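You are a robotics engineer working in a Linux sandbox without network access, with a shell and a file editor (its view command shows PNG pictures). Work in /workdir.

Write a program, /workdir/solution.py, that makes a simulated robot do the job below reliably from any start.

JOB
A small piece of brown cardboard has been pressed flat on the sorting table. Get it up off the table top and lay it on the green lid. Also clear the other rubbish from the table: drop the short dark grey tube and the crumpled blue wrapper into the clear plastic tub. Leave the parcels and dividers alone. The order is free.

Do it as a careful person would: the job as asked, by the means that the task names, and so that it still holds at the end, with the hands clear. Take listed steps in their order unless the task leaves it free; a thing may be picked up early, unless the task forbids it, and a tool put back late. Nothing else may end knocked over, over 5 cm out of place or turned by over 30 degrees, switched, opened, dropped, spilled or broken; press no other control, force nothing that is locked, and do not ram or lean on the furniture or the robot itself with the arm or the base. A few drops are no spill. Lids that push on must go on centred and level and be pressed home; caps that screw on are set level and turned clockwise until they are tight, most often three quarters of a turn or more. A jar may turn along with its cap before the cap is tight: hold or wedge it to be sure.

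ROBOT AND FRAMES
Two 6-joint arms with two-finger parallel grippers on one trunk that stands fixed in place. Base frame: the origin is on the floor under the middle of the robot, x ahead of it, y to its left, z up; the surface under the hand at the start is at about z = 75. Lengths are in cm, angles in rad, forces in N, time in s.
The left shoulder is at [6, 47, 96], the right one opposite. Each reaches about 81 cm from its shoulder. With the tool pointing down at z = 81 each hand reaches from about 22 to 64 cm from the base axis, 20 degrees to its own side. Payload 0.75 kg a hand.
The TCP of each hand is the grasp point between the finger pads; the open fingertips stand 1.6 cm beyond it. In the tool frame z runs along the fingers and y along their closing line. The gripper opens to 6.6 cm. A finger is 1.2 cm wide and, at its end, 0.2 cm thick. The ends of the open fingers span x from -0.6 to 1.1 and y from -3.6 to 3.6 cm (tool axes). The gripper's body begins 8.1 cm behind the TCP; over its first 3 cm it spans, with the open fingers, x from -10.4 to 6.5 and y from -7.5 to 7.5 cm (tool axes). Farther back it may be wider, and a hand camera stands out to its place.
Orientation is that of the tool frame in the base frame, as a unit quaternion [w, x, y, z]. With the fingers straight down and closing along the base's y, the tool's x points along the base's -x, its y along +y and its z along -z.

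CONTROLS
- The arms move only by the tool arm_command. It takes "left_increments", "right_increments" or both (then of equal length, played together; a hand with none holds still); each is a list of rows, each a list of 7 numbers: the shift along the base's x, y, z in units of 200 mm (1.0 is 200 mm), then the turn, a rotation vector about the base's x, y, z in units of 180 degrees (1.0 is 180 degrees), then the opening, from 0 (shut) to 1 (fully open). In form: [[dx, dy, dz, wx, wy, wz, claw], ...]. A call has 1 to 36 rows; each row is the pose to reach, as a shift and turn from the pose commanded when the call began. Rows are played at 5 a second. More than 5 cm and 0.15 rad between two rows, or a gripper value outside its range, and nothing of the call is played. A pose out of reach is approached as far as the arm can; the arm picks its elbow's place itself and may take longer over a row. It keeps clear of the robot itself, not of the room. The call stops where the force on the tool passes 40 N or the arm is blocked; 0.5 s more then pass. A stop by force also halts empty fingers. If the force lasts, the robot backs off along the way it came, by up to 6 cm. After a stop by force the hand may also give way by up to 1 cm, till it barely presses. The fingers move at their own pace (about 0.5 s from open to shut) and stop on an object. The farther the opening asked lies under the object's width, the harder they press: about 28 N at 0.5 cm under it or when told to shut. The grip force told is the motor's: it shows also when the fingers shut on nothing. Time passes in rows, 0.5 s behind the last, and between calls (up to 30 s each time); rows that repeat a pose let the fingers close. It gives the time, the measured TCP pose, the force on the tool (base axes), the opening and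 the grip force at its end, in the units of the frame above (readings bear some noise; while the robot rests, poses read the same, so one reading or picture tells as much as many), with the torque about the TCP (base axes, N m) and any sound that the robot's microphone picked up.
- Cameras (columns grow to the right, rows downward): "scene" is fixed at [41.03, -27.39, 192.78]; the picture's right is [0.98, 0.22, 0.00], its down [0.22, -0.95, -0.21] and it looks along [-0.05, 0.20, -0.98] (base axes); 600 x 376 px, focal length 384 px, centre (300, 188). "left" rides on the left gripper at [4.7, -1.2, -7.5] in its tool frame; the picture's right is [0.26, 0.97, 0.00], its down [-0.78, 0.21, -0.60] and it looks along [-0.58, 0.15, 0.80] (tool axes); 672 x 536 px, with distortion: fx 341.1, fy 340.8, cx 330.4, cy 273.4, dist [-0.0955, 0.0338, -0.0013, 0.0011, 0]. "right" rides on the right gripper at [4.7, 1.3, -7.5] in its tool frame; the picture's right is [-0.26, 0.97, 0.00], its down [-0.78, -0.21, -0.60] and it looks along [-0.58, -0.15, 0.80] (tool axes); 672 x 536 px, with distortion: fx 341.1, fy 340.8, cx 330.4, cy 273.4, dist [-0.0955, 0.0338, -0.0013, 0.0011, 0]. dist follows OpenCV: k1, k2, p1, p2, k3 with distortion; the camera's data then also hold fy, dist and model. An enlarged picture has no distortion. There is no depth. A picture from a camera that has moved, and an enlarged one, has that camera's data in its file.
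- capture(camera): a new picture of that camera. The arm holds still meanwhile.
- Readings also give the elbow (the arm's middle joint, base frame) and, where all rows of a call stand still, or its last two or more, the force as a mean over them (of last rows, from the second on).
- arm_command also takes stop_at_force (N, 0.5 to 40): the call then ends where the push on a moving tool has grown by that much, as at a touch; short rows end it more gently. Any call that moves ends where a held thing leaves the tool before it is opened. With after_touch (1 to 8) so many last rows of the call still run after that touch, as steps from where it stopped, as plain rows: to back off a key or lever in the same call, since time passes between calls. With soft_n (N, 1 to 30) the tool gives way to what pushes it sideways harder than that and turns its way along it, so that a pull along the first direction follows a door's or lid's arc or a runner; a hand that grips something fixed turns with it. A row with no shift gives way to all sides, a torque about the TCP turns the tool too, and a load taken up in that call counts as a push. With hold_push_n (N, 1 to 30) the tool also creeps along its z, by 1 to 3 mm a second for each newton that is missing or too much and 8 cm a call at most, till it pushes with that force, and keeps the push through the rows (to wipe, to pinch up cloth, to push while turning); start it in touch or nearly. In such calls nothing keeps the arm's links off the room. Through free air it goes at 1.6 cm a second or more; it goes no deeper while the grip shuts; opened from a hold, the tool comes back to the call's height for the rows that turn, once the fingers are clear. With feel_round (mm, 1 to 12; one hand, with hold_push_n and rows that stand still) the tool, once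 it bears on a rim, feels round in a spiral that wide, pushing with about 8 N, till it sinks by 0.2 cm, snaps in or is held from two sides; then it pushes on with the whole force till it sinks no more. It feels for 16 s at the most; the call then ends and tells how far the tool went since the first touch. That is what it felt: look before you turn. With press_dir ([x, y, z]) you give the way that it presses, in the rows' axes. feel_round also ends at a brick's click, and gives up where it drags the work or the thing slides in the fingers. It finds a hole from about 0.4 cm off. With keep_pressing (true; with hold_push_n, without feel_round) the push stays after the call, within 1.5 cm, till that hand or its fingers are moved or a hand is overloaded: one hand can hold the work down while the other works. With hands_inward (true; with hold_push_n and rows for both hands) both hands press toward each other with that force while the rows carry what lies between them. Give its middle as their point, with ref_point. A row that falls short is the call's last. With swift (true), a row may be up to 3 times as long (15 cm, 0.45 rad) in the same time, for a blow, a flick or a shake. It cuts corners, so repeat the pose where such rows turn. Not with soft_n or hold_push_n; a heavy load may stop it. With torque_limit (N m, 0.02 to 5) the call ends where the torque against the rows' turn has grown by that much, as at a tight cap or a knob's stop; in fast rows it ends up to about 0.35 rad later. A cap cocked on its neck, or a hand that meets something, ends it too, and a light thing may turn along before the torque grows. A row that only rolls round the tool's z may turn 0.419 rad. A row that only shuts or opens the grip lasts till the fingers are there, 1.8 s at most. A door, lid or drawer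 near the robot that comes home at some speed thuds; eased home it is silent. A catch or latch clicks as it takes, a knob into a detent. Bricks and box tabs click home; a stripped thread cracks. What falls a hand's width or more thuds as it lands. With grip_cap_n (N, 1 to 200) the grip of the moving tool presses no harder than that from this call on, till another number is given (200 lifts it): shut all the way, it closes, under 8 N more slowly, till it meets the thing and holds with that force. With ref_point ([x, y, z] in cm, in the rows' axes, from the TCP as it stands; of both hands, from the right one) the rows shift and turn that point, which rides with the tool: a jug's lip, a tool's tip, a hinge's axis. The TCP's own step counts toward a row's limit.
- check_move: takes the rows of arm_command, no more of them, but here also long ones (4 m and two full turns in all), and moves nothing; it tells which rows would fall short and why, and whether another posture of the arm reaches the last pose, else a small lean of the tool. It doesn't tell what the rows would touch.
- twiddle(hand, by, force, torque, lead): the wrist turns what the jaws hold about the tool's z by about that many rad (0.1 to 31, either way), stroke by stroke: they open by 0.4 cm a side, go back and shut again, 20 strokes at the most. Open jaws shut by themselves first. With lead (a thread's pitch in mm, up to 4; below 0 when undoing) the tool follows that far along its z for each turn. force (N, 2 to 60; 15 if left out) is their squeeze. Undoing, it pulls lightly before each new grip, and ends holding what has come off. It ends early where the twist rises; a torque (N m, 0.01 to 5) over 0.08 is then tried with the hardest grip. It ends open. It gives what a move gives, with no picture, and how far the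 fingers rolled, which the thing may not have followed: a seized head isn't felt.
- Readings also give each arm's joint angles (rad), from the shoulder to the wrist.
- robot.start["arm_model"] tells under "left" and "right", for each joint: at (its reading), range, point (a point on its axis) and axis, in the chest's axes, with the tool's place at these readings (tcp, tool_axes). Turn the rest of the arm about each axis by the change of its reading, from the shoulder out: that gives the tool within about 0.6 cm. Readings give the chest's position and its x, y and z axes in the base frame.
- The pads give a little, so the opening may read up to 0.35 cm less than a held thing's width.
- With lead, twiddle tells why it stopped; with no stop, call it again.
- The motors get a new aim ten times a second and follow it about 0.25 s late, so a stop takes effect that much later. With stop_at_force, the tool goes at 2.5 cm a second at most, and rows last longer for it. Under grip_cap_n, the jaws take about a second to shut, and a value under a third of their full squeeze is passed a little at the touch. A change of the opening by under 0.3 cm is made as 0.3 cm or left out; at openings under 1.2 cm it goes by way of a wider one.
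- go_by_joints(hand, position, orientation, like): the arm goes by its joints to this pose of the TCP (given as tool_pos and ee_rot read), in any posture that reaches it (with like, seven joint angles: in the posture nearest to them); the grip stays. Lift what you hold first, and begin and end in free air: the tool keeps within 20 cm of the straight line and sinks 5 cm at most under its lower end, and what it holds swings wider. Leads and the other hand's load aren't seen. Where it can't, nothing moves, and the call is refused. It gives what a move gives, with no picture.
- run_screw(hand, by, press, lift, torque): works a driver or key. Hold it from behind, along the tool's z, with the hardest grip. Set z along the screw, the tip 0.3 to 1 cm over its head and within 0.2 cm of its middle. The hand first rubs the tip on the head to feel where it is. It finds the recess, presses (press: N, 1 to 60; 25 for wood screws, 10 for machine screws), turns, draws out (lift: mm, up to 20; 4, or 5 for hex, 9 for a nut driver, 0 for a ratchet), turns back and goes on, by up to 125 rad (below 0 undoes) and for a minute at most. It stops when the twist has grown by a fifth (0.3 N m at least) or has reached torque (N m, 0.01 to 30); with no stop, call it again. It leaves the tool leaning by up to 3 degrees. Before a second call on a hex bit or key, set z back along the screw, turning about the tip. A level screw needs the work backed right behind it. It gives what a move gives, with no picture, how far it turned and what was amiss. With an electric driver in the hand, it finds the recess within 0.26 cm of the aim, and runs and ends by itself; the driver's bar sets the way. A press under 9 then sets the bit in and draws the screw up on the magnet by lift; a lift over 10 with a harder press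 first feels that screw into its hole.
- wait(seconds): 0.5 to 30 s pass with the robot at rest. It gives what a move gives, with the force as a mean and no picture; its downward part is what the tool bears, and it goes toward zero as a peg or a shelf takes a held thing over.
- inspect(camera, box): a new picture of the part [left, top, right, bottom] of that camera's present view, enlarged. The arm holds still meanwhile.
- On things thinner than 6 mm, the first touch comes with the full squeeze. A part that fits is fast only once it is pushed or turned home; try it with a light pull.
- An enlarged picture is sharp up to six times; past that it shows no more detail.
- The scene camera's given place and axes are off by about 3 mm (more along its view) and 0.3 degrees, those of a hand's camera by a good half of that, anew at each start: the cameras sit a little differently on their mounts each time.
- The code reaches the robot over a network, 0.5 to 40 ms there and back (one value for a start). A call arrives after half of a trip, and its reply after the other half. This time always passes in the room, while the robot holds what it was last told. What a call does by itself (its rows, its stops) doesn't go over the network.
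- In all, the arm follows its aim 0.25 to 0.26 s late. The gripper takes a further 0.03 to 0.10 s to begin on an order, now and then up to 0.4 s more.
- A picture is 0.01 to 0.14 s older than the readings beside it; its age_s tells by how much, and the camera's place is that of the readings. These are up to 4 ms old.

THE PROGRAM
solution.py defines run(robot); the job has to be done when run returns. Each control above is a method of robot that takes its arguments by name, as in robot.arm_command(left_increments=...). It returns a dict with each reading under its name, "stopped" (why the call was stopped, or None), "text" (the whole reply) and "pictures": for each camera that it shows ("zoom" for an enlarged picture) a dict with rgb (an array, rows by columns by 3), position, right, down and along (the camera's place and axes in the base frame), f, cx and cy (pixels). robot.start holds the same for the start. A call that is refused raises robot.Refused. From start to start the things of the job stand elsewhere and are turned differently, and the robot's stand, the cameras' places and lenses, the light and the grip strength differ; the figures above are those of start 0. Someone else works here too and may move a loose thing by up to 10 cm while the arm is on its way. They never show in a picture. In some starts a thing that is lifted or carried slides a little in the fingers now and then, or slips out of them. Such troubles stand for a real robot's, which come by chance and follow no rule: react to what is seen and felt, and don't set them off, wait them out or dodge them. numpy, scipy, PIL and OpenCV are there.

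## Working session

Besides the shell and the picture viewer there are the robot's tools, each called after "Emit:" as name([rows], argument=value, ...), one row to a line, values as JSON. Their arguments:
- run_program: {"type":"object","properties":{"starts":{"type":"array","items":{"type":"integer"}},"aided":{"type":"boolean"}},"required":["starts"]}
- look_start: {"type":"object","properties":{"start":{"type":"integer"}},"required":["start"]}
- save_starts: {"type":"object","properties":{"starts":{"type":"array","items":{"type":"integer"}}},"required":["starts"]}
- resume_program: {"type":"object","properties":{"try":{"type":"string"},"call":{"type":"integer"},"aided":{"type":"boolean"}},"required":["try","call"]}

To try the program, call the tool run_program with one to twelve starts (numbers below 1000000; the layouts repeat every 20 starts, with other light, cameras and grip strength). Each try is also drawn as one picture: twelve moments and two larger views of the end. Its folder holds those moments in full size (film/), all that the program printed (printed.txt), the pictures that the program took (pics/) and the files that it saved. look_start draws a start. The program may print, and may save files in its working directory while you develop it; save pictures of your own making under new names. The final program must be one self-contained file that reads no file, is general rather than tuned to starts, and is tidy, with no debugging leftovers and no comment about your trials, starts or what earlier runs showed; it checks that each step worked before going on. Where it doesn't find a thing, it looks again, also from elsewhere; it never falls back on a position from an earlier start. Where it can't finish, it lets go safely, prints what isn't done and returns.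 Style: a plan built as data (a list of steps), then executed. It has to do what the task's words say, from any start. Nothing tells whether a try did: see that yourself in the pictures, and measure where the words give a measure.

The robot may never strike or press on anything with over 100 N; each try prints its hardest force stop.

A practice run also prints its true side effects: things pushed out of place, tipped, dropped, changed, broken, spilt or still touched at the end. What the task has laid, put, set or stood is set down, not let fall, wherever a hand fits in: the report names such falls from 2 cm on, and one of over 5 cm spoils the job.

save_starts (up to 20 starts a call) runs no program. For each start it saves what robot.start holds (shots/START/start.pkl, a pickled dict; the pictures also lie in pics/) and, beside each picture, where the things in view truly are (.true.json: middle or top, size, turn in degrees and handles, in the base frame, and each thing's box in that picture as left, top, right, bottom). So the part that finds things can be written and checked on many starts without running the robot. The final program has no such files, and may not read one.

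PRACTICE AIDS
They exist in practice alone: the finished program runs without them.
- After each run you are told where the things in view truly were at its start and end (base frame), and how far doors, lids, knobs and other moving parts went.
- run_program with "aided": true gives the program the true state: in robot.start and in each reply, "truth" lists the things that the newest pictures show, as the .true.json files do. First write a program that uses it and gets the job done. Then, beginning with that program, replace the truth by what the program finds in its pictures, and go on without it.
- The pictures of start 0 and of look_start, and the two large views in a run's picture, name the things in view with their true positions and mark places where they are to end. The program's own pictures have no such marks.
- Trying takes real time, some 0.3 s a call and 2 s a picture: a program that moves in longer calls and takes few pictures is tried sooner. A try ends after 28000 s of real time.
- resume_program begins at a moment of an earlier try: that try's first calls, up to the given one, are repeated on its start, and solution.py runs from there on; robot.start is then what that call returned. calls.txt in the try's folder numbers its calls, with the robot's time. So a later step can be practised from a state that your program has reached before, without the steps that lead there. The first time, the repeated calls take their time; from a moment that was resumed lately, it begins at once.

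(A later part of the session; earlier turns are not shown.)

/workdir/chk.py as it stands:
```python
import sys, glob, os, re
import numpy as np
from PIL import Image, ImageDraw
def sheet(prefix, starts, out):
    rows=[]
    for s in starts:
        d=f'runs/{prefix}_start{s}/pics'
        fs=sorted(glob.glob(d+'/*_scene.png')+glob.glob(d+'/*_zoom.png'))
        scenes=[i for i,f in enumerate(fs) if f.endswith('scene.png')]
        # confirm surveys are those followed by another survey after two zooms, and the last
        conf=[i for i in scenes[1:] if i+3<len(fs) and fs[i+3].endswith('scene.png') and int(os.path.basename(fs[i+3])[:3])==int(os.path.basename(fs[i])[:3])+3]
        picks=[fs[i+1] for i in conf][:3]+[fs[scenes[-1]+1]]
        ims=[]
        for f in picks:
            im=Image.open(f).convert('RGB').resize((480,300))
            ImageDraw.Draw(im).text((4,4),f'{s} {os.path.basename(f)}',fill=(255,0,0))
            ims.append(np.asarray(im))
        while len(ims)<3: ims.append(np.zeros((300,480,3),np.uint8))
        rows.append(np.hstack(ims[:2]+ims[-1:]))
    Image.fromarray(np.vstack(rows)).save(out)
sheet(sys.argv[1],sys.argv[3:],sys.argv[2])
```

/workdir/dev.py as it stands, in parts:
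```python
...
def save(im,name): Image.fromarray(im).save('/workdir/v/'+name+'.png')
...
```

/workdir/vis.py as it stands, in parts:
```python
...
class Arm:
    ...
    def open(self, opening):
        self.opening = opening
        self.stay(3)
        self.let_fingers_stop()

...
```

View /tmp/chk1.png

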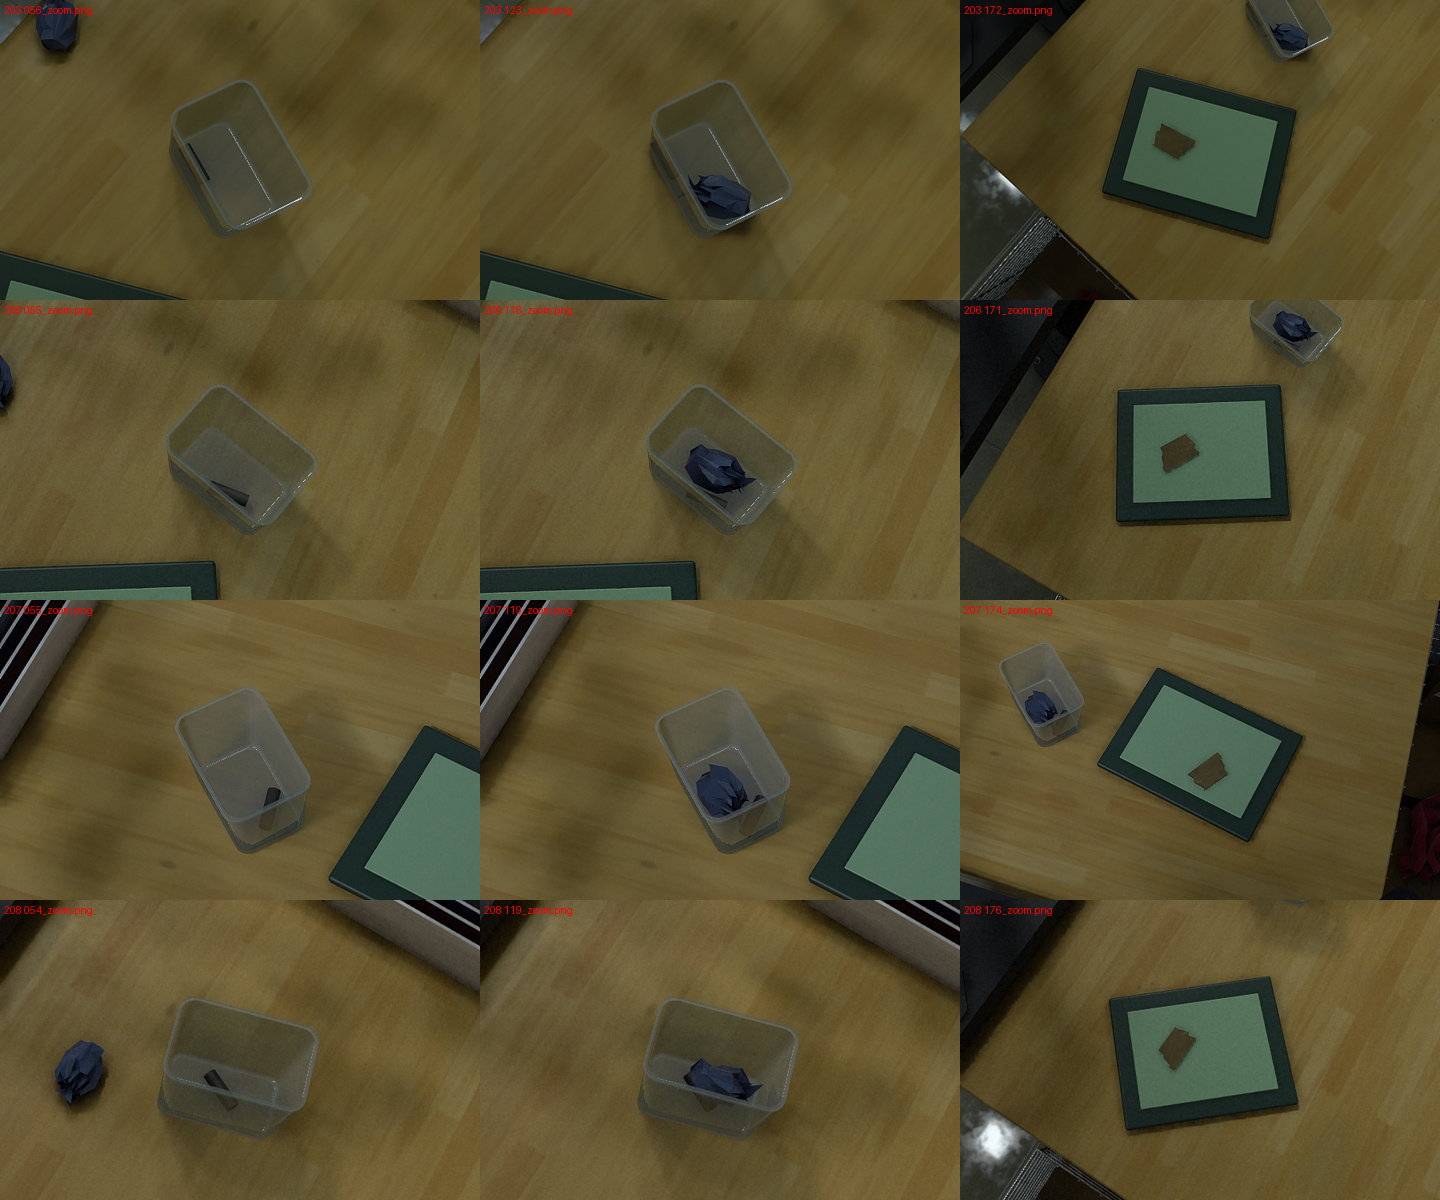

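Emit:
run_program(starts=[210,211,212,213,214,215,216,217,218,219])

```text
start 210: the program ran to its end; ended at 186 s after 149 calls; force stops 0; side effects: none; picture: runs/026_start210/film.png
truly, at the start (base frame, cm): cardboard scrap middle [30.7, -19.2, 75.2], turned 130.0 degrees; storage bin lid middle [62.1, -15.2, 75.8], turned -18.0 degrees; spent roll core middle [43.0, 27.0, 75.8], turned -60.0 degrees; plastic tub middle [62.2, 14.5, 81.2], turned 88.0 degrees; crumpled wrapper middle [32.9, 8.0, 77.2], turned 113.0 degrees
truly, at the end (base frame, cm): cardboard scrap middle [54.3, -21.7, 76.9], turned 130.0 degrees; storage bin lid middle [62.0, -15.3, 75.8], turned -18.0 degrees; spent roll core middle [68.2, 15.7, 76.2], turned 6.0 degrees; plastic tub middle [62.2, 14.5, 81.2], turned 88.0 degrees; crumpled wrapper middle [60.2, 14.4, 77.6], turned -162.0 degrees
Done: the tube and the wrapper are in the tub, and the cardboard lies on the lid.

start 211: the program ran to its end; ended at 189 s after 147 calls; force stops 0; side effects: none; picture: runs/026_start211/film.png
truly, at the start (base frame, cm): cardboard scrap middle [26.0, -26.8, 75.2], turned -90.0 degrees; storage bin lid middle [62.8, -29.2, 75.8], turned 116.0 degrees; spent roll core middle [38.0, 22.0, 75.8], turned -60.0 degrees; plastic tub middle [56.8, 17.5, 81.2], turned 12.0 degrees; crumpled wrapper middle [38.7, 13.4, 77.2], turned 165.0 degrees
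truly, at the end (base frame, cm): cardboard scrap middle [57.2, -32.2, 76.9], turned -90.0 degrees; storage bin lid middle [63.1, -29.1, 75.8], turned 116.0 degrees; spent roll core middle [52.9, 21.2, 76.2], turned -152.0 degrees; plastic tub middle [56.8, 17.5, 81.2], turned 12.0 degrees; crumpled wrapper middle [57.4, 17.3, 78.3], turned -31.0 degrees; parcel middle [60.1, 72.2, 114.4], turned -97.0 degrees; parcel middle [60.9, 73.9, 105.4], turned -86.0 degrees; parcel middle [60.4, 74.5, 96.5], turned -96.0 degrees
Done: the tube and the wrapper are in the tub, and the cardboard lies on the lid.

start 212: the program ran to its end; ended at 256 s after 199 calls; force stops 0; side effects: none; picture: runs/026_start212/film.png
truly, at the start (base frame, cm): cardboard scrap middle [24.0, -14.1, 75.2], turned -89.0 degrees; storage bin lid middle [58.8, -28.9, 75.8], turned -29.0 degrees; spent roll core middle [38.0, 22.0, 75.8], turned -60.0 degrees; plastic tub middle [64.3, 13.4, 81.2], turned 160.0 degrees; crumpled wrapper middle [36.3, 6.7, 77.2], turned -84.0 degrees
truly, at the end (base frame, cm): cardboard scrap middle [57.3, -28.8, 76.9], turned -91.0 degrees; storage bin lid middle [59.1, -28.8, 75.8], turned -29.0 degrees; spent roll core middle [61.2, 10.2, 76.2], turned -113.0 degrees; plastic tub middle [64.3, 13.5, 81.2], turned 160.0 degrees; crumpled wrapper middle [64.6, 13.4, 77.5], turned 133.0 degrees; parcel middle [60.1, 72.2, 114.4], turned -97.0 degrees; parcel middle [60.9, 73.9, 105.4], turned -86.0 degrees; parcel middle [60.4, 74.6, 96.5], turned -96.0 degrees
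tube, line_up: it is not where it was seen
Done: the tube and the wrapper are in the tub, and the cardboard lies on the lid.

start 213: the program ran to its end; ended at 239 s after 184 calls; force stops 0; side effects: none; picture: runs/026_start213/film.png
truly, at the start (base frame, cm): cardboard scrap middle [24.0, -3.4, 75.2], turned -87.0 degrees; storage bin lid middle [49.3, -23.1, 75.8], turned -102.0 degrees; spent roll core middle [33.0, 22.0, 75.8], turned -60.0 degrees; plastic tub middle [54.7, 13.0, 81.2], turned 1.0 degrees; crumpled wrapper middle [40.9, 2.7, 77.2], turned -5.0 degrees
truly, at the end (base frame, cm): cardboard scrap middle [49.7, -23.1, 76.9], turned -87.0 degrees; storage bin lid middle [49.8, -23.0, 75.8], turned -102.0 degrees; spent roll core middle [56.0, 7.2, 76.2], turned -77.0 degrees; plastic tub middle [54.8, 13.0, 81.2], turned 0.0 degrees; crumpled wrapper middle [54.2, 14.8, 77.6], turned 73.0 degrees
Done: the tube and the wrapper are in the tub, and the cardboard lies on the lid.

start 214: the program ran to its end; ended at 183 s after 148 calls; force stops 0; side effects: none; picture: runs/026_start214/film.png
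truly, at the start (base frame, cm): cardboard scrap middle [27.7, -22.2, 75.2], turned 0.0 degrees; storage bin lid middle [55.1, -19.4, 75.8], turned -20.0 degrees; spent roll core middle [38.0, 22.0, 75.8], turned -60.0 degrees; plastic tub middle [65.0, 13.8, 81.2], turned -124.0 degrees; crumpled wrapper middle [29.2, 0.6, 77.2], turned 53.0 degrees
truly, at the end (base frame, cm): cardboard scrap middle [53.8, -20.3, 76.9], turned 3.0 degrees; storage bin lid middle [55.3, -18.7, 75.8], turned -20.0 degrees; plastic tub middle [65.0, 13.8, 81.2], turned -124.0 degrees; crumpled wrapper middle [63.1, 13.4, 78.3], turned 159.0 degrees; parcel middle [60.9, 73.9, 105.4], turned -86.0 degrees; parcel middle [60.4, 74.6, 96.5], turned -96.0 degrees
Done: the tube and the wrapper are in the tub, and the cardboard lies on the lid.

start 215: the program ran to its end; ended at 231 s after 185 calls; force stops 0; side effects: none; picture: runs/026_start215/film.png
truly, at the start (base frame, cm): cardboard scrap middle [27.1, -19.0, 75.2], turned 58.0 degrees; storage bin lid middle [55.4, -41.7, 75.8], turned -108.0 degrees; spent roll core middle [38.0, 12.0, 75.8], turned -60.0 degrees; plastic tub middle [52.4, 11.5, 81.2], turned -125.0 degrees; crumpled wrapper middle [26.9, -1.5, 77.2], turned -74.0 degrees
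truly, at the end (base frame, cm): cardboard scrap middle [55.3, -41.8, 76.9], turned 58.0 degrees; storage bin lid middle [55.8, -41.8, 75.8], turned -108.0 degrees; spent roll core middle [51.1, 10.2, 76.2], turned 50.0 degrees; plastic tub middle [52.4, 11.5, 81.2], turned -125.0 degrees; crumpled wrapper middle [51.8, 14.5, 77.6], turned -49.0 degrees; parcel middle [60.1, 62.2, 114.4], turned -97.0 degrees; parcel middle [60.9, 63.9, 105.4], turned -86.0 degrees; parcel middle [60.4, 64.6, 96.5], turned -96.0 degrees; parcel middle [59.9, 66.3, 88.1], turned -85.0 degrees; parcel middle [58.2, 65.4, 79.5], turned -92.0 degrees
tube, carry_to_tub: stopped in row 7 (left hand): the held thing left the tool; the commanded pose is now the measured one
Done: the tube and the wrapper are in the tub, and the cardboard lies on the lid.

start 216: the program ran to its end; ended at 216 s after 164 calls; force stops 0; side effects: none; picture: runs/026_start216/film.png
truly, at the start (base frame, cm): cardboard scrap middle [28.9, -16.2, 75.2], turned 146.0 degrees; storage bin lid middle [61.0, -22.2, 75.8], turned 92.0 degrees; spent roll core middle [38.0, 17.0, 75.8], turned -60.0 degrees; plastic tub middle [52.2, 7.1, 81.2], turned 152.0 degrees; crumpled wrapper middle [32.4, -2.8, 77.2], turned -115.0 degrees
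truly, at the end (base frame, cm): cardboard scrap middle [54.8, -23.8, 76.9], turned 145.0 degrees; storage bin lid middle [61.2, -22.1, 75.8], turned 92.0 degrees; spent roll core middle [50.5, 3.5, 76.2], turned 146.0 degrees; plastic tub middle [52.2, 7.1, 81.2], turned 152.0 degrees; crumpled wrapper middle [52.3, 9.5, 77.3], turned -134.0 degrees; parcel middle [60.9, 68.9, 105.4], turned -86.0 degrees; parcel middle [60.4, 69.6, 96.5], turned -96.0 degrees; parcel middle [59.9, 71.3, 88.1], turned -85.0 degrees
tube, line_up: it is not where it was seen
Done: the tube and the wrapper are in the tub, and the cardboard lies on the lid.

start 217: the program ran to its end; ended at 211 s after 165 calls; force stops 0; side effects: none; picture: runs/026_start217/film.png
truly, at the start (base frame, cm): cardboard scrap middle [30.7, -27.2, 75.2], turned 110.0 degrees; storage bin lid middle [63.6, -26.8, 75.8], turned -56.0 degrees; spent roll core middle [38.0, 17.0, 75.8], turned -60.0 degrees; plastic tub middle [56.5, 8.4, 81.2], turned -98.0 degrees; crumpled wrapper middle [29.0, 7.0, 77.2], turned 125.0 degrees
truly, at the end (base frame, cm): cardboard scrap middle [57.5, -30.0, 76.9], turned 109.0 degrees; storage bin lid middle [63.0, -27.1, 75.8], turned -56.0 degrees; spent roll core middle [54.1, 8.3, 76.2], turned 39.0 degrees; plastic tub middle [56.5, 8.4, 81.2], turned -98.0 degrees; crumpled wrapper middle [58.8, 9.2, 77.6], turned 141.0 degrees; parcel middle [60.1, 67.2, 114.4], turned -97.0 degrees; parcel middle [60.9, 68.9, 105.4], turned -86.0 degrees; parcel middle [60.4, 69.6, 96.5], turned -96.0 degrees; parcel middle [59.9, 71.3, 88.1], turned -85.0 degrees
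tube, line_up: it is not where it was seen
Done: the tube and the wrapper are in the tub, and the cardboard lies on the lid.

start 218: the program ran to its end; ended at 246 s after 187 calls; force stops 0; side effects: none; picture: runs/026_start218/film.png
truly, at the start (base frame, cm): cardboard scrap middle [24.6, -17.7, 75.2], turned 137.0 degrees; storage bin lid middle [57.1, -27.0, 75.8], turned -39.0 degrees; spent roll core middle [33.0, 17.0, 75.8], turned -60.0 degrees; plastic tub middle [52.8, 14.3, 81.2], turned -69.0 degrees; crumpled wrapper middle [24.2, 0.9, 77.2], turned 55.0 degrees
truly, at the end (base frame, cm): cardboard scrap middle [56.0, -27.7, 76.9], turned 121.0 degrees; storage bin lid middle [57.4, -26.8, 75.8], turned -39.0 degrees; plastic tub middle [52.8, 14.3, 81.2], turned -69.0 degrees; crumpled wrapper middle [55.4, 15.4, 78.0], turned -129.0 degrees; parcel middle [55.1, 67.2, 114.4], turned -97.0 degrees; parcel middle [55.9, 68.9, 105.4], turned -86.0 degrees; parcel middle [55.4, 69.6, 96.5], turned -96.0 degrees; parcel middle [54.9, 71.3, 88.1], turned -85.0 degrees; parcel middle [53.2, 70.4, 79.5], turned -92.0 degrees
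The tube went down over the tub and is not on the table; the rim may hide it.
cardboard, line_up: it is not where it was seen
Done: the tube and the wrapper are in the tub, and the cardboard lies on the lid.

start 219: the program ran to its end; ended at 190 s after 146 calls; force stops 0; side effects: none; picture: runs/026_start219/film.png
truly, at the start (base frame, cm): cardboard scrap middle [32.0, -13.8, 75.2], turned 112.0 degrees; storage bin lid middle [64.4, -26.5, 75.8], turned 54.0 degrees; spent roll core middle [43.0, 27.0, 75.8], turned -60.0 degrees; plastic tub middle [60.3, 26.6, 81.2], turned -94.0 degrees; crumpled wrapper middle [31.6, 4.4, 77.2], turned -92.0 degrees
truly, at the end (base frame, cm): cardboard scrap middle [57.8, -29.6, 76.9], turned 111.0 degrees; storage bin lid middle [64.1, -26.8, 75.8], turned 54.0 degrees; plastic tub middle [60.3, 26.6, 81.2], turned -94.0 degrees; crumpled wrapper middle [61.8, 26.9, 77.6], turned 25.0 degrees
Done: the tube and the wrapper are in the tub, and the cardboard lies on the lid.
```

```bash
cd /workdir && python3 chk.py 026 /tmp/chk2.png 214 215 218 219; sed -n 30,75p runs/026_start215/calls.txt | cut -c1-170
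```

```text
30 41.0 s arm_command
31 41.9 s arm_command
32 42.8 s arm_command
33 45.4 s arm_command
34 46.1 s arm_command
35 48.0 s arm_command
36 48.0 s inspect
37 49.4 s arm_command
38 51.8 s arm_command
39 52.5 s arm_command
40 54.0 s arm_command
41 59.0 s arm_command
42 59.0 s capture
43 60.8 s inspect
44 61.3 s inspect
45 68.6 s arm_command
46 69.7 s arm_command
47 69.7 s capture
48 73.1 s arm_command
49 73.8 s arm_command
50 75.1 s arm_command
51 75.2 s capture
52 76.7 s arm_command
53 76.7 s capture
54 77.8 s arm_command
55 77.8 s capture
56 78.8 s arm_command
57 79.8 s arm_command
58 80.7 s arm_command
59 81.6 s arm_command
60 82.7 s arm_command
61 83.7 s arm_command
62 84.6 s arm_command
63 85.5 s arm_command
64 86.4 s arm_command
65 87.4 s arm_command
66 88.3 s arm_command
67 89.2 s arm_command
68 90.2 s arm_command
69 92.6 s arm_command
70 93.3 s arm_command
71 95.2 s arm_command
72 95.2 s inspect
73 96.7 s arm_command
74 99.0 s arm_command
75 99.1 s inspect
```

View /tmp/chk2.png

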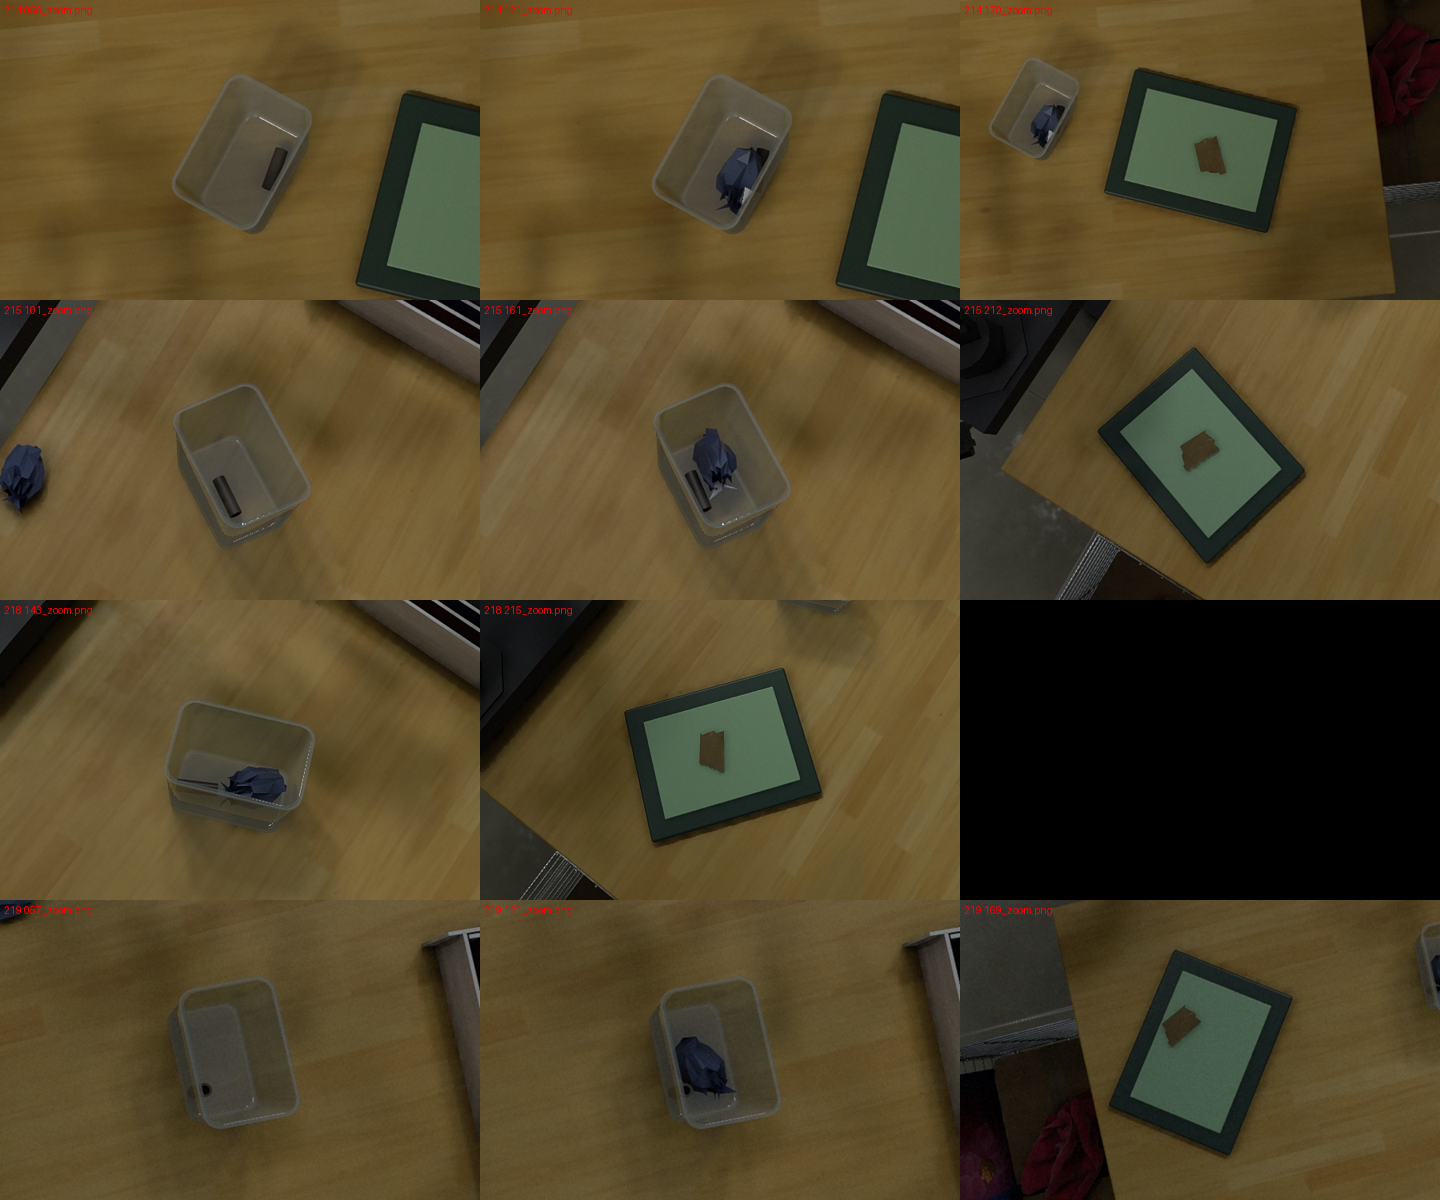

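View /workdir/runs/026_start215/film.png

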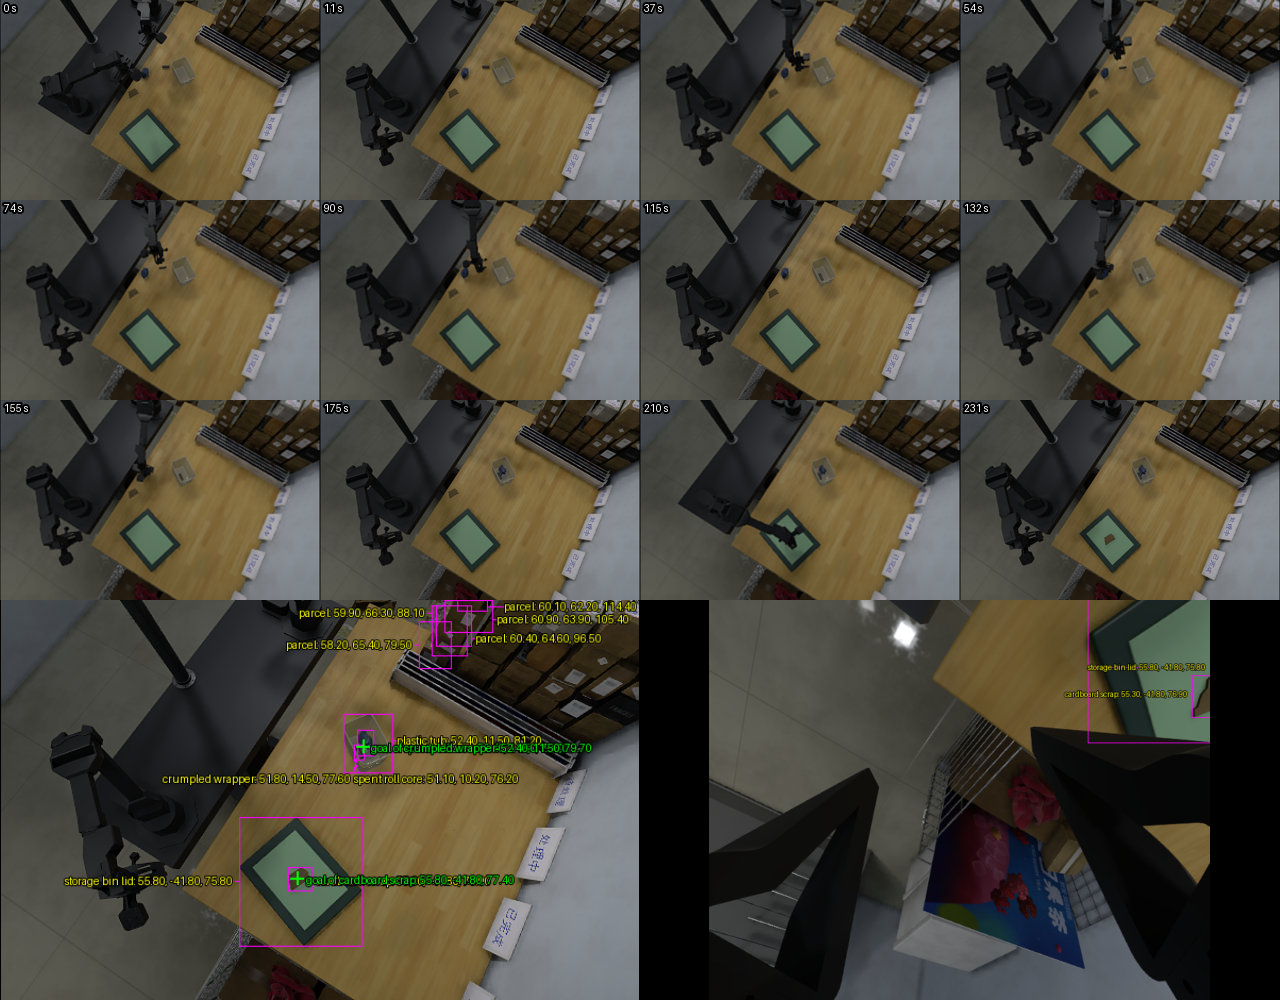

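```bash
cd /workdir && for s in 212 216 217 218; do echo == $s; ls runs/026_start$s/pics | grep -E 'png' | tr '\n' ' ' | sed 's/.png//g'; echo; done; for s in 201 204 209; do echo == $s; ls runs/025_start$s/pics | grep -E 'scene.png' | tr '\n' ' ' | sed 's/.png//g'; echo; done
```

```text
== 212
000_left 000_right 000_scene 004_scene 005_zoom 006_zoom 010_left 014_left 017_left 022_scene 023_zoom 024_zoom 028_left 032_left 035_left 038_left 059_zoom 063_zoom 067_zoom 073_scene 074_zoom 075_zoom 076_scene 077_zoom 078_zoom 082_left 084_left 086_left 088_left 122_zoom 126_zoom 129_zoom 135_scene 136_zoom 137_zoom 138_scene 139_zoom 140_zoom 145_right 179_scene 180_zoom 181_zoom 184_right 186_right 189_right 192_right 201_right 206_zoom 208_zoom 226_scene 227_zoom 228_zoom 
== 216
000_left 000_right 000_scene 005_scene 006_zoom 007_zoom 011_left 015_left 018_left 023_scene 024_zoom 025_zoom 029_left 033_left 036_left 038_left 058_zoom 062_zoom 066_zoom 072_scene 073_zoom 074_zoom 075_scene 076_zoom 077_zoom 081_left 083_left 085_left 087_left 123_zoom 127_zoom 130_zoom 136_scene 137_zoom 138_zoom 139_scene 140_zoom 141_zoom 145_right 147_right 149_right 151_right 160_right 167_zoom 169_zoom 189_scene 190_zoom 191_zoom 
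== 217
000_left 000_right 000_scene 005_scene 006_zoom 007_zoom 011_left 015_left 018_left 023_scene 024_zoom 025_zoom 031_left 035_left 037_left 041_left 063_zoom 067_zoom 071_zoom 077_scene 078_zoom 079_zoom 080_scene 081_zoom 082_zoom 086_left 088_left 090_left 092_left 129_zoom 132_zoom 136_zoom 142_scene 143_zoom 144_zoom 145_scene 146_zoom 147_zoom 151_right 153_right 155_right 157_right 166_right 170_zoom 173_zoom 190_scene 191_zoom 192_zoom 
== 218
000_left 000_right 000_scene 005_scene 006_zoom 007_zoom 011_left 015_left 018_left 020_left 040_zoom 044_zoom 048_zoom 054_scene 055_zoom 056_zoom 057_zoom 058_zoom 059_zoom 060_zoom 061_zoom 062_zoom 063_zoom 064_zoom 067_left 069_left 072_left 076_right 078_right 081_right 084_scene 085_zoom 086_zoom 090_left 092_left 094_left 096_left 127_zoom 131_zoom 136_zoom 142_scene 143_zoom 144_zoom 145_scene 146_zoom 147_zoom 150_right 153_right 155_right 161_scene 162_zoom 163_zoom 166_right 168_right 171_right 173_right 182_right 194_zoom 197_zoom 214_scene 215_zoom 216_zoom 
== 201
000_scene 004_scene 054_scene 057_scene 118_scene 121_scene 137_scene 174_scene 223_scene 
== 204
000_scene 004_scene 022_scene 077_scene 080_scene 138_scene 141_scene 186_scene 
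== 209
000_scene 005_scene 023_scene 073_scene 076_scene 135_scene 138_scene 188_scene 
```

```bash
cd /workdir && python3 - <<'EOF'
import numpy as np
from PIL import Image, ImageDraw
pairs=[('026_start212','004','022'),('026_start216','005','023'),('026_start217','005','023'),('026_start218','145','161'),
       ('025_start201','121','137'),('025_start204','004','022'),('025_start209','005','023')]
tiles=[]
for d,a,b in pairs:
    A=np.asarray(Image.open(f'runs/{d}/pics/{a}_scene.png').convert('L'),float)
    B=np.asarray(Image.open(f'runs/{d}/pics/{b}_scene.png').convert('L'),float)
    im=Image.fromarray(np.uint8(np.clip(np.dstack([A,B,B])*1.7,0,255))).resize((600,376))
    ImageDraw.Draw(im).text((4,4),f'{d} {a}(cyan=was) {b}(red=is)',fill=(255,255,0))
    tiles.append(np.asarray(im))
z=Image.open('runs/026_start218/pics/055_zoom.png').convert('RGB')
w,h=z.size
z=z.crop((w*0.28,h*0.28,w*0.72,h*0.78)).resize((600,376),Image.LANCZOS)
tiles.append(np.uint8(np.clip(np.asarray(z,float)*1.6,0,255)))
Image.fromarray(np.vstack([np.hstack(tiles[i:i+2]) for i in range(0,8,2)])).save('/tmp/chk3.png')
EOF
```

```text
(no output)
```

View /tmp/chk3.png

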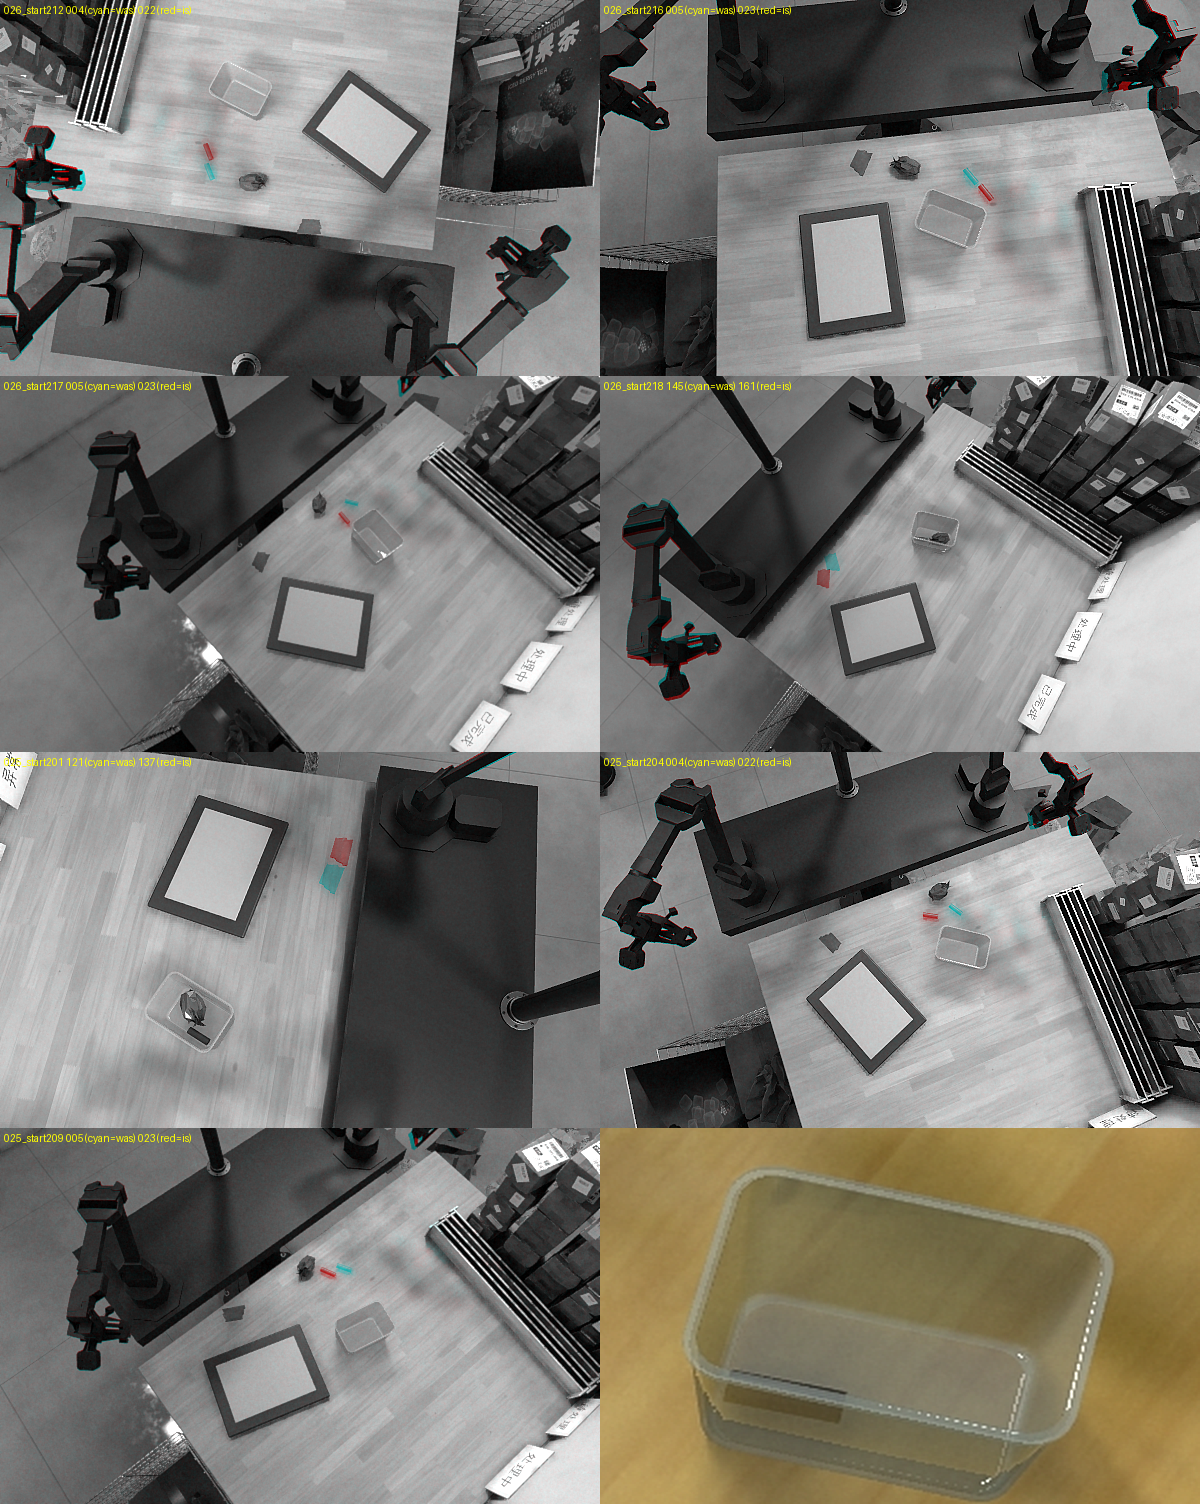

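Emit:
run_program(starts=[220,221,222,223,224,225,226,227,228,229])

```text
start 220: the program ran to its end; ended at 175 s after 145 calls; force stops 0; side effects: none; picture: runs/027_start220/film.png
truly, at the start (base frame, cm): cardboard scrap middle [30.1, -14.2, 75.2], turned -157.0 degrees; storage bin lid middle [55.2, -20.3, 75.8], turned -170.0 degrees; spent roll core middle [43.0, 27.0, 75.8], turned -60.0 degrees; plastic tub middle [61.0, 18.4, 81.2], turned 109.0 degrees; crumpled wrapper middle [31.0, 2.1, 77.2], turned -169.0 degrees
truly, at the end (base frame, cm): cardboard scrap middle [52.9, -20.5, 76.9], turned -158.0 degrees; storage bin lid middle [55.3, -20.3, 75.8], turned -170.0 degrees; spent roll core middle [66.5, 16.4, 76.2], turned -70.0 degrees; plastic tub middle [61.0, 18.4, 81.2], turned 109.0 degrees; crumpled wrapper middle [62.9, 20.3, 77.6], turned -178.0 degrees
Done: the tube and the wrapper are in the tub, and the cardboard lies on the lid.

start 221: the program ran to its end; ended at 183 s after 150 calls; force stops 0; side effects: none; picture: runs/027_start221/film.png
truly, at the start (base frame, cm): cardboard scrap middle [26.2, -29.9, 75.2], turned -108.0 degrees; storage bin lid middle [56.4, -29.0, 75.8], turned -10.0 degrees; spent roll core middle [33.0, 17.0, 75.8], turned -60.0 degrees; plastic tub middle [53.1, 12.1, 81.2], turned -113.0 degrees; crumpled wrapper middle [24.1, -6.5, 77.2], turned 149.0 degrees
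truly, at the end (base frame, cm): cardboard scrap middle [53.3, -28.3, 76.9], turned -108.0 degrees; storage bin lid middle [56.1, -28.9, 75.8], turned -10.0 degrees; spent roll core middle [50.3, 10.1, 76.2], turned 47.0 degrees; plastic tub middle [53.1, 12.1, 81.2], turned -113.0 degrees; crumpled wrapper middle [53.3, 12.5, 77.6], turned 130.0 degrees; parcel middle [55.9, 68.9, 105.4], turned -86.0 degrees; parcel middle [55.4, 69.5, 96.5], turned -96.0 degrees; parcel middle [54.9, 71.3, 88.1], turned -85.0 degrees; parcel middle [53.2, 70.4, 79.5], turned -92.0 degrees
Done: the tube and the wrapper are in the tub, and the cardboard lies on the lid.

start 222: the program ran to its end; ended at 178 s after 145 calls; force stops 0; side effects: none; picture: runs/027_start222/film.png
truly, at the start (base frame, cm): cardboard scrap middle [29.8, -19.0, 75.2], turned 55.0 degrees; storage bin lid middle [62.1, -28.5, 75.8], turned -152.0 degrees; spent roll core middle [38.0, 22.0, 75.8], turned -60.0 degrees; plastic tub middle [56.1, 13.4, 81.2], turned 153.0 degrees; crumpled wrapper middle [28.0, 5.4, 77.2], turned 111.0 degrees
truly, at the end (base frame, cm): cardboard scrap middle [57.6, -29.1, 76.9], turned 53.0 degrees; storage bin lid middle [62.5, -28.5, 75.8], turned -152.0 degrees; spent roll core middle [52.2, 9.6, 76.2], turned -143.0 degrees; plastic tub middle [56.2, 13.4, 81.2], turned 152.0 degrees; crumpled wrapper middle [57.5, 15.5, 77.3], turned -148.0 degrees; parcel middle [60.1, 72.2, 114.4], turned -97.0 degrees; parcel middle [60.9, 73.9, 105.4], turned -86.0 degrees; parcel middle [60.4, 74.6, 96.5], turned -96.0 degrees
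Done: the tube and the wrapper are in the tub, and the cardboard lies on the lid.

start 223: the program ran to its end; ended at 182 s after 149 calls; force stops 0; side effects: none; picture: runs/027_start223/film.png
truly, at the start (base frame, cm): cardboard scrap middle [34.1, -21.4, 75.2], turned -173.0 degrees; storage bin lid middle [62.2, -26.3, 75.8], turned -65.0 degrees; spent roll core middle [38.0, 22.0, 75.8], turned -60.0 degrees; plastic tub middle [58.0, 6.4, 81.2], turned -114.0 degrees; crumpled wrapper middle [25.7, 9.4, 77.2], turned 123.0 degrees
truly, at the end (base frame, cm): cardboard scrap middle [56.1, -27.7, 76.9], turned -170.0 degrees; storage bin lid middle [62.2, -25.7, 75.8], turned -65.0 degrees; spent roll core middle [56.9, 2.9, 76.2], turned 70.0 degrees; plastic tub middle [58.1, 6.4, 81.2], turned -113.0 degrees; crumpled wrapper middle [56.3, 7.7, 77.6], turned 162.0 degrees
Done: the tube and the wrapper are in the tub, and the cardboard lies on the lid.

start 224: the program ran to its end; ended at 172 s after 145 calls; force stops 0; side effects: none; picture: runs/027_start224/film.png
truly, at the start (base frame, cm): cardboard scrap middle [32.6, -26.6, 75.2], turned 18.0 degrees; storage bin lid middle [60.6, -22.7, 75.8], turned -69.0 degrees; spent roll core middle [38.0, 22.0, 75.8], turned -60.0 degrees; plastic tub middle [53.6, 16.0, 81.2], turned 145.0 degrees; crumpled wrapper middle [28.9, 19.3, 77.2], turned 100.0 degrees
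truly, at the end (base frame, cm): cardboard scrap middle [54.8, -24.8, 76.9], turned 18.0 degrees; storage bin lid middle [60.7, -22.7, 75.8], turned -69.0 degrees; plastic tub middle [53.6, 16.0, 81.2], turned 145.0 degrees; crumpled wrapper middle [56.7, 17.2, 78.6], turned 63.0 degrees; parcel middle [60.1, 72.2, 114.4], turned -97.0 degrees; parcel middle [60.9, 73.9, 105.4], turned -86.0 degrees; parcel middle [60.4, 74.6, 96.5], turned -96.0 degrees
Done: the tube and the wrapper are in the tub, and the cardboard lies on the lid.

start 225: the program ran to its end; ended at 180 s after 149 calls; force stops 0; side effects: none; picture: runs/027_start225/film.png
truly, at the start (base frame, cm): cardboard scrap middle [30.5, -11.6, 75.2], turned 18.0 degrees; storage bin lid middle [56.6, -24.5, 75.8], turned 167.0 degrees; spent roll core middle [43.0, 27.0, 75.8], turned -60.0 degrees; plastic tub middle [59.7, 13.9, 81.2], turned 124.0 degrees; crumpled wrapper middle [34.2, -0.3, 77.2], turned -83.0 degrees
truly, at the end (base frame, cm): cardboard scrap middle [54.2, -23.5, 76.9], turned 18.0 degrees; storage bin lid middle [56.6, -23.9, 75.8], turned 167.0 degrees; spent roll core middle [59.6, 10.9, 76.2], turned 124.0 degrees; plastic tub middle [59.7, 13.9, 81.2], turned 124.0 degrees; crumpled wrapper middle [60.1, 15.4, 78.2], turned 57.0 degrees
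Done: the tube and the wrapper are in the tub, and the cardboard lies on the lid.

start 226: the program ran to its end; ended at 186 s after 152 calls; force stops 0; side effects: none; picture: runs/027_start226/film.png
truly, at the start (base frame, cm): cardboard scrap middle [30.5, -9.1, 75.2], turned 54.0 degrees; storage bin lid middle [58.5, -23.7, 75.8], turned -61.0 degrees; spent roll core middle [38.0, 17.0, 75.8], turned -60.0 degrees; plastic tub middle [63.9, 8.2, 81.2], turned 76.0 degrees; crumpled wrapper middle [27.2, 5.7, 77.2], turned -53.0 degrees
truly, at the end (base frame, cm): cardboard scrap middle [55.5, -25.9, 76.9], turned 53.0 degrees; storage bin lid middle [59.4, -23.9, 75.8], turned -61.0 degrees; spent roll core middle [70.1, 8.0, 76.2], turned 156.0 degrees; plastic tub middle [63.9, 8.2, 81.2], turned 76.0 degrees; crumpled wrapper middle [64.0, 9.0, 77.6], turned -17.0 degrees
Done: the tube and the wrapper are in the tub, and the cardboard lies on the lid.

start 227: the program ran to its end; ended at 195 s after 150 calls; force stops 0; side effects: none; picture: runs/027_start227/film.png
truly, at the start (base frame, cm): cardboard scrap middle [27.5, -10.6, 75.2], turned 140.0 degrees; storage bin lid middle [61.3, -23.4, 75.8], turned -11.0 degrees; spent roll core middle [38.0, 12.0, 75.8], turned -60.0 degrees; plastic tub middle [60.0, 10.4, 81.2], turned 136.0 degrees; crumpled wrapper middle [27.8, 1.9, 77.2], turned -127.0 degrees
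truly, at the end (base frame, cm): cardboard scrap middle [56.6, -26.9, 76.9], turned 141.0 degrees; storage bin lid middle [61.2, -23.8, 75.8], turned -11.0 degrees; spent roll core middle [56.9, 8.0, 76.2], turned 40.0 degrees; plastic tub middle [60.0, 10.4, 81.2], turned 136.0 degrees; crumpled wrapper middle [60.2, 10.9, 77.9], turned 136.0 degrees; parcel middle [60.1, 62.2, 114.4], turned -97.0 degrees; parcel middle [60.9, 63.9, 105.4], turned -86.0 degrees; parcel middle [60.4, 64.6, 96.5], turned -96.0 degrees; parcel middle [59.9, 66.3, 88.1], turned -85.0 degrees; parcel middle [58.2, 65.4, 79.5], turned -92.0 degrees
Done: the tube and the wrapper are in the tub, and the cardboard lies on the lid.

start 228: the program ran to its end; ended at 204 s after 163 calls; force stops 0; side effects: none; picture: runs/027_start228/film.png
truly, at the start (base frame, cm): cardboard scrap middle [26.4, -6.2, 75.2], turned 81.0 degrees; storage bin lid middle [58.2, -23.9, 75.8], turned 130.0 degrees; spent roll core middle [33.0, 22.0, 75.8], turned -60.0 degrees; plastic tub middle [54.2, 19.2, 81.2], turned 105.0 degrees; crumpled wrapper middle [36.7, 11.4, 77.2], turned -86.0 degrees
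truly, at the end (base frame, cm): cardboard scrap middle [55.4, -24.4, 76.9], turned 90.0 degrees; storage bin lid middle [58.3, -23.8, 75.8], turned 130.0 degrees; spent roll core middle [51.9, 19.5, 76.2], turned -146.0 degrees; plastic tub middle [54.2, 19.2, 81.2], turned 105.0 degrees; crumpled wrapper middle [56.0, 21.5, 77.5], turned 13.0 degrees; parcel middle [55.1, 72.2, 114.4], turned -97.0 degrees; parcel middle [55.9, 73.9, 105.4], turned -86.0 degrees; parcel middle [55.4, 74.5, 96.5], turned -96.0 degrees; parcel middle [54.9, 76.3, 88.1], turned -85.0 degrees
cardboard, line_up: it is not where it was seen
Done: the tube and the wrapper are in the tub, and the cardboard lies on the lid.

start 229: the program ran to its end; ended at 273 s after 214 calls; force stops 0; side effects: none; picture: runs/027_start229/film.png
truly, at the start (base frame, cm): cardboard scrap middle [26.6, -29.3, 75.2], turned -123.0 degrees; storage bin lid middle [52.0, -34.7, 75.8], turned -17.0 degrees; spent roll core middle [38.0, 12.0, 75.8], turned -60.0 degrees; plastic tub middle [60.9, -0.6, 81.2], turned -13.0 degrees; crumpled wrapper middle [29.2, 1.1, 77.2], turned -70.0 degrees
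truly, at the end (base frame, cm): cardboard scrap middle [51.1, -35.7, 76.9], turned -124.0 degrees; storage bin lid middle [52.4, -34.9, 75.8], turned -17.0 degrees; spent roll core middle [64.3, -3.0, 76.2], turned -72.0 degrees; plastic tub middle [60.9, -0.6, 81.2], turned -13.0 degrees; crumpled wrapper middle [59.3, -1.2, 77.3], turned -98.0 degrees; parcel middle [59.9, 66.3, 88.1], turned -85.0 degrees; parcel middle [58.2, 65.4, 79.5], turned -92.0 degrees
wrapper, straddle: it is not where it was seen
wrapper, straddle: it is not where it was seen
Done: the tube and the wrapper are in the tub, and the cardboard lies on the lid.
```

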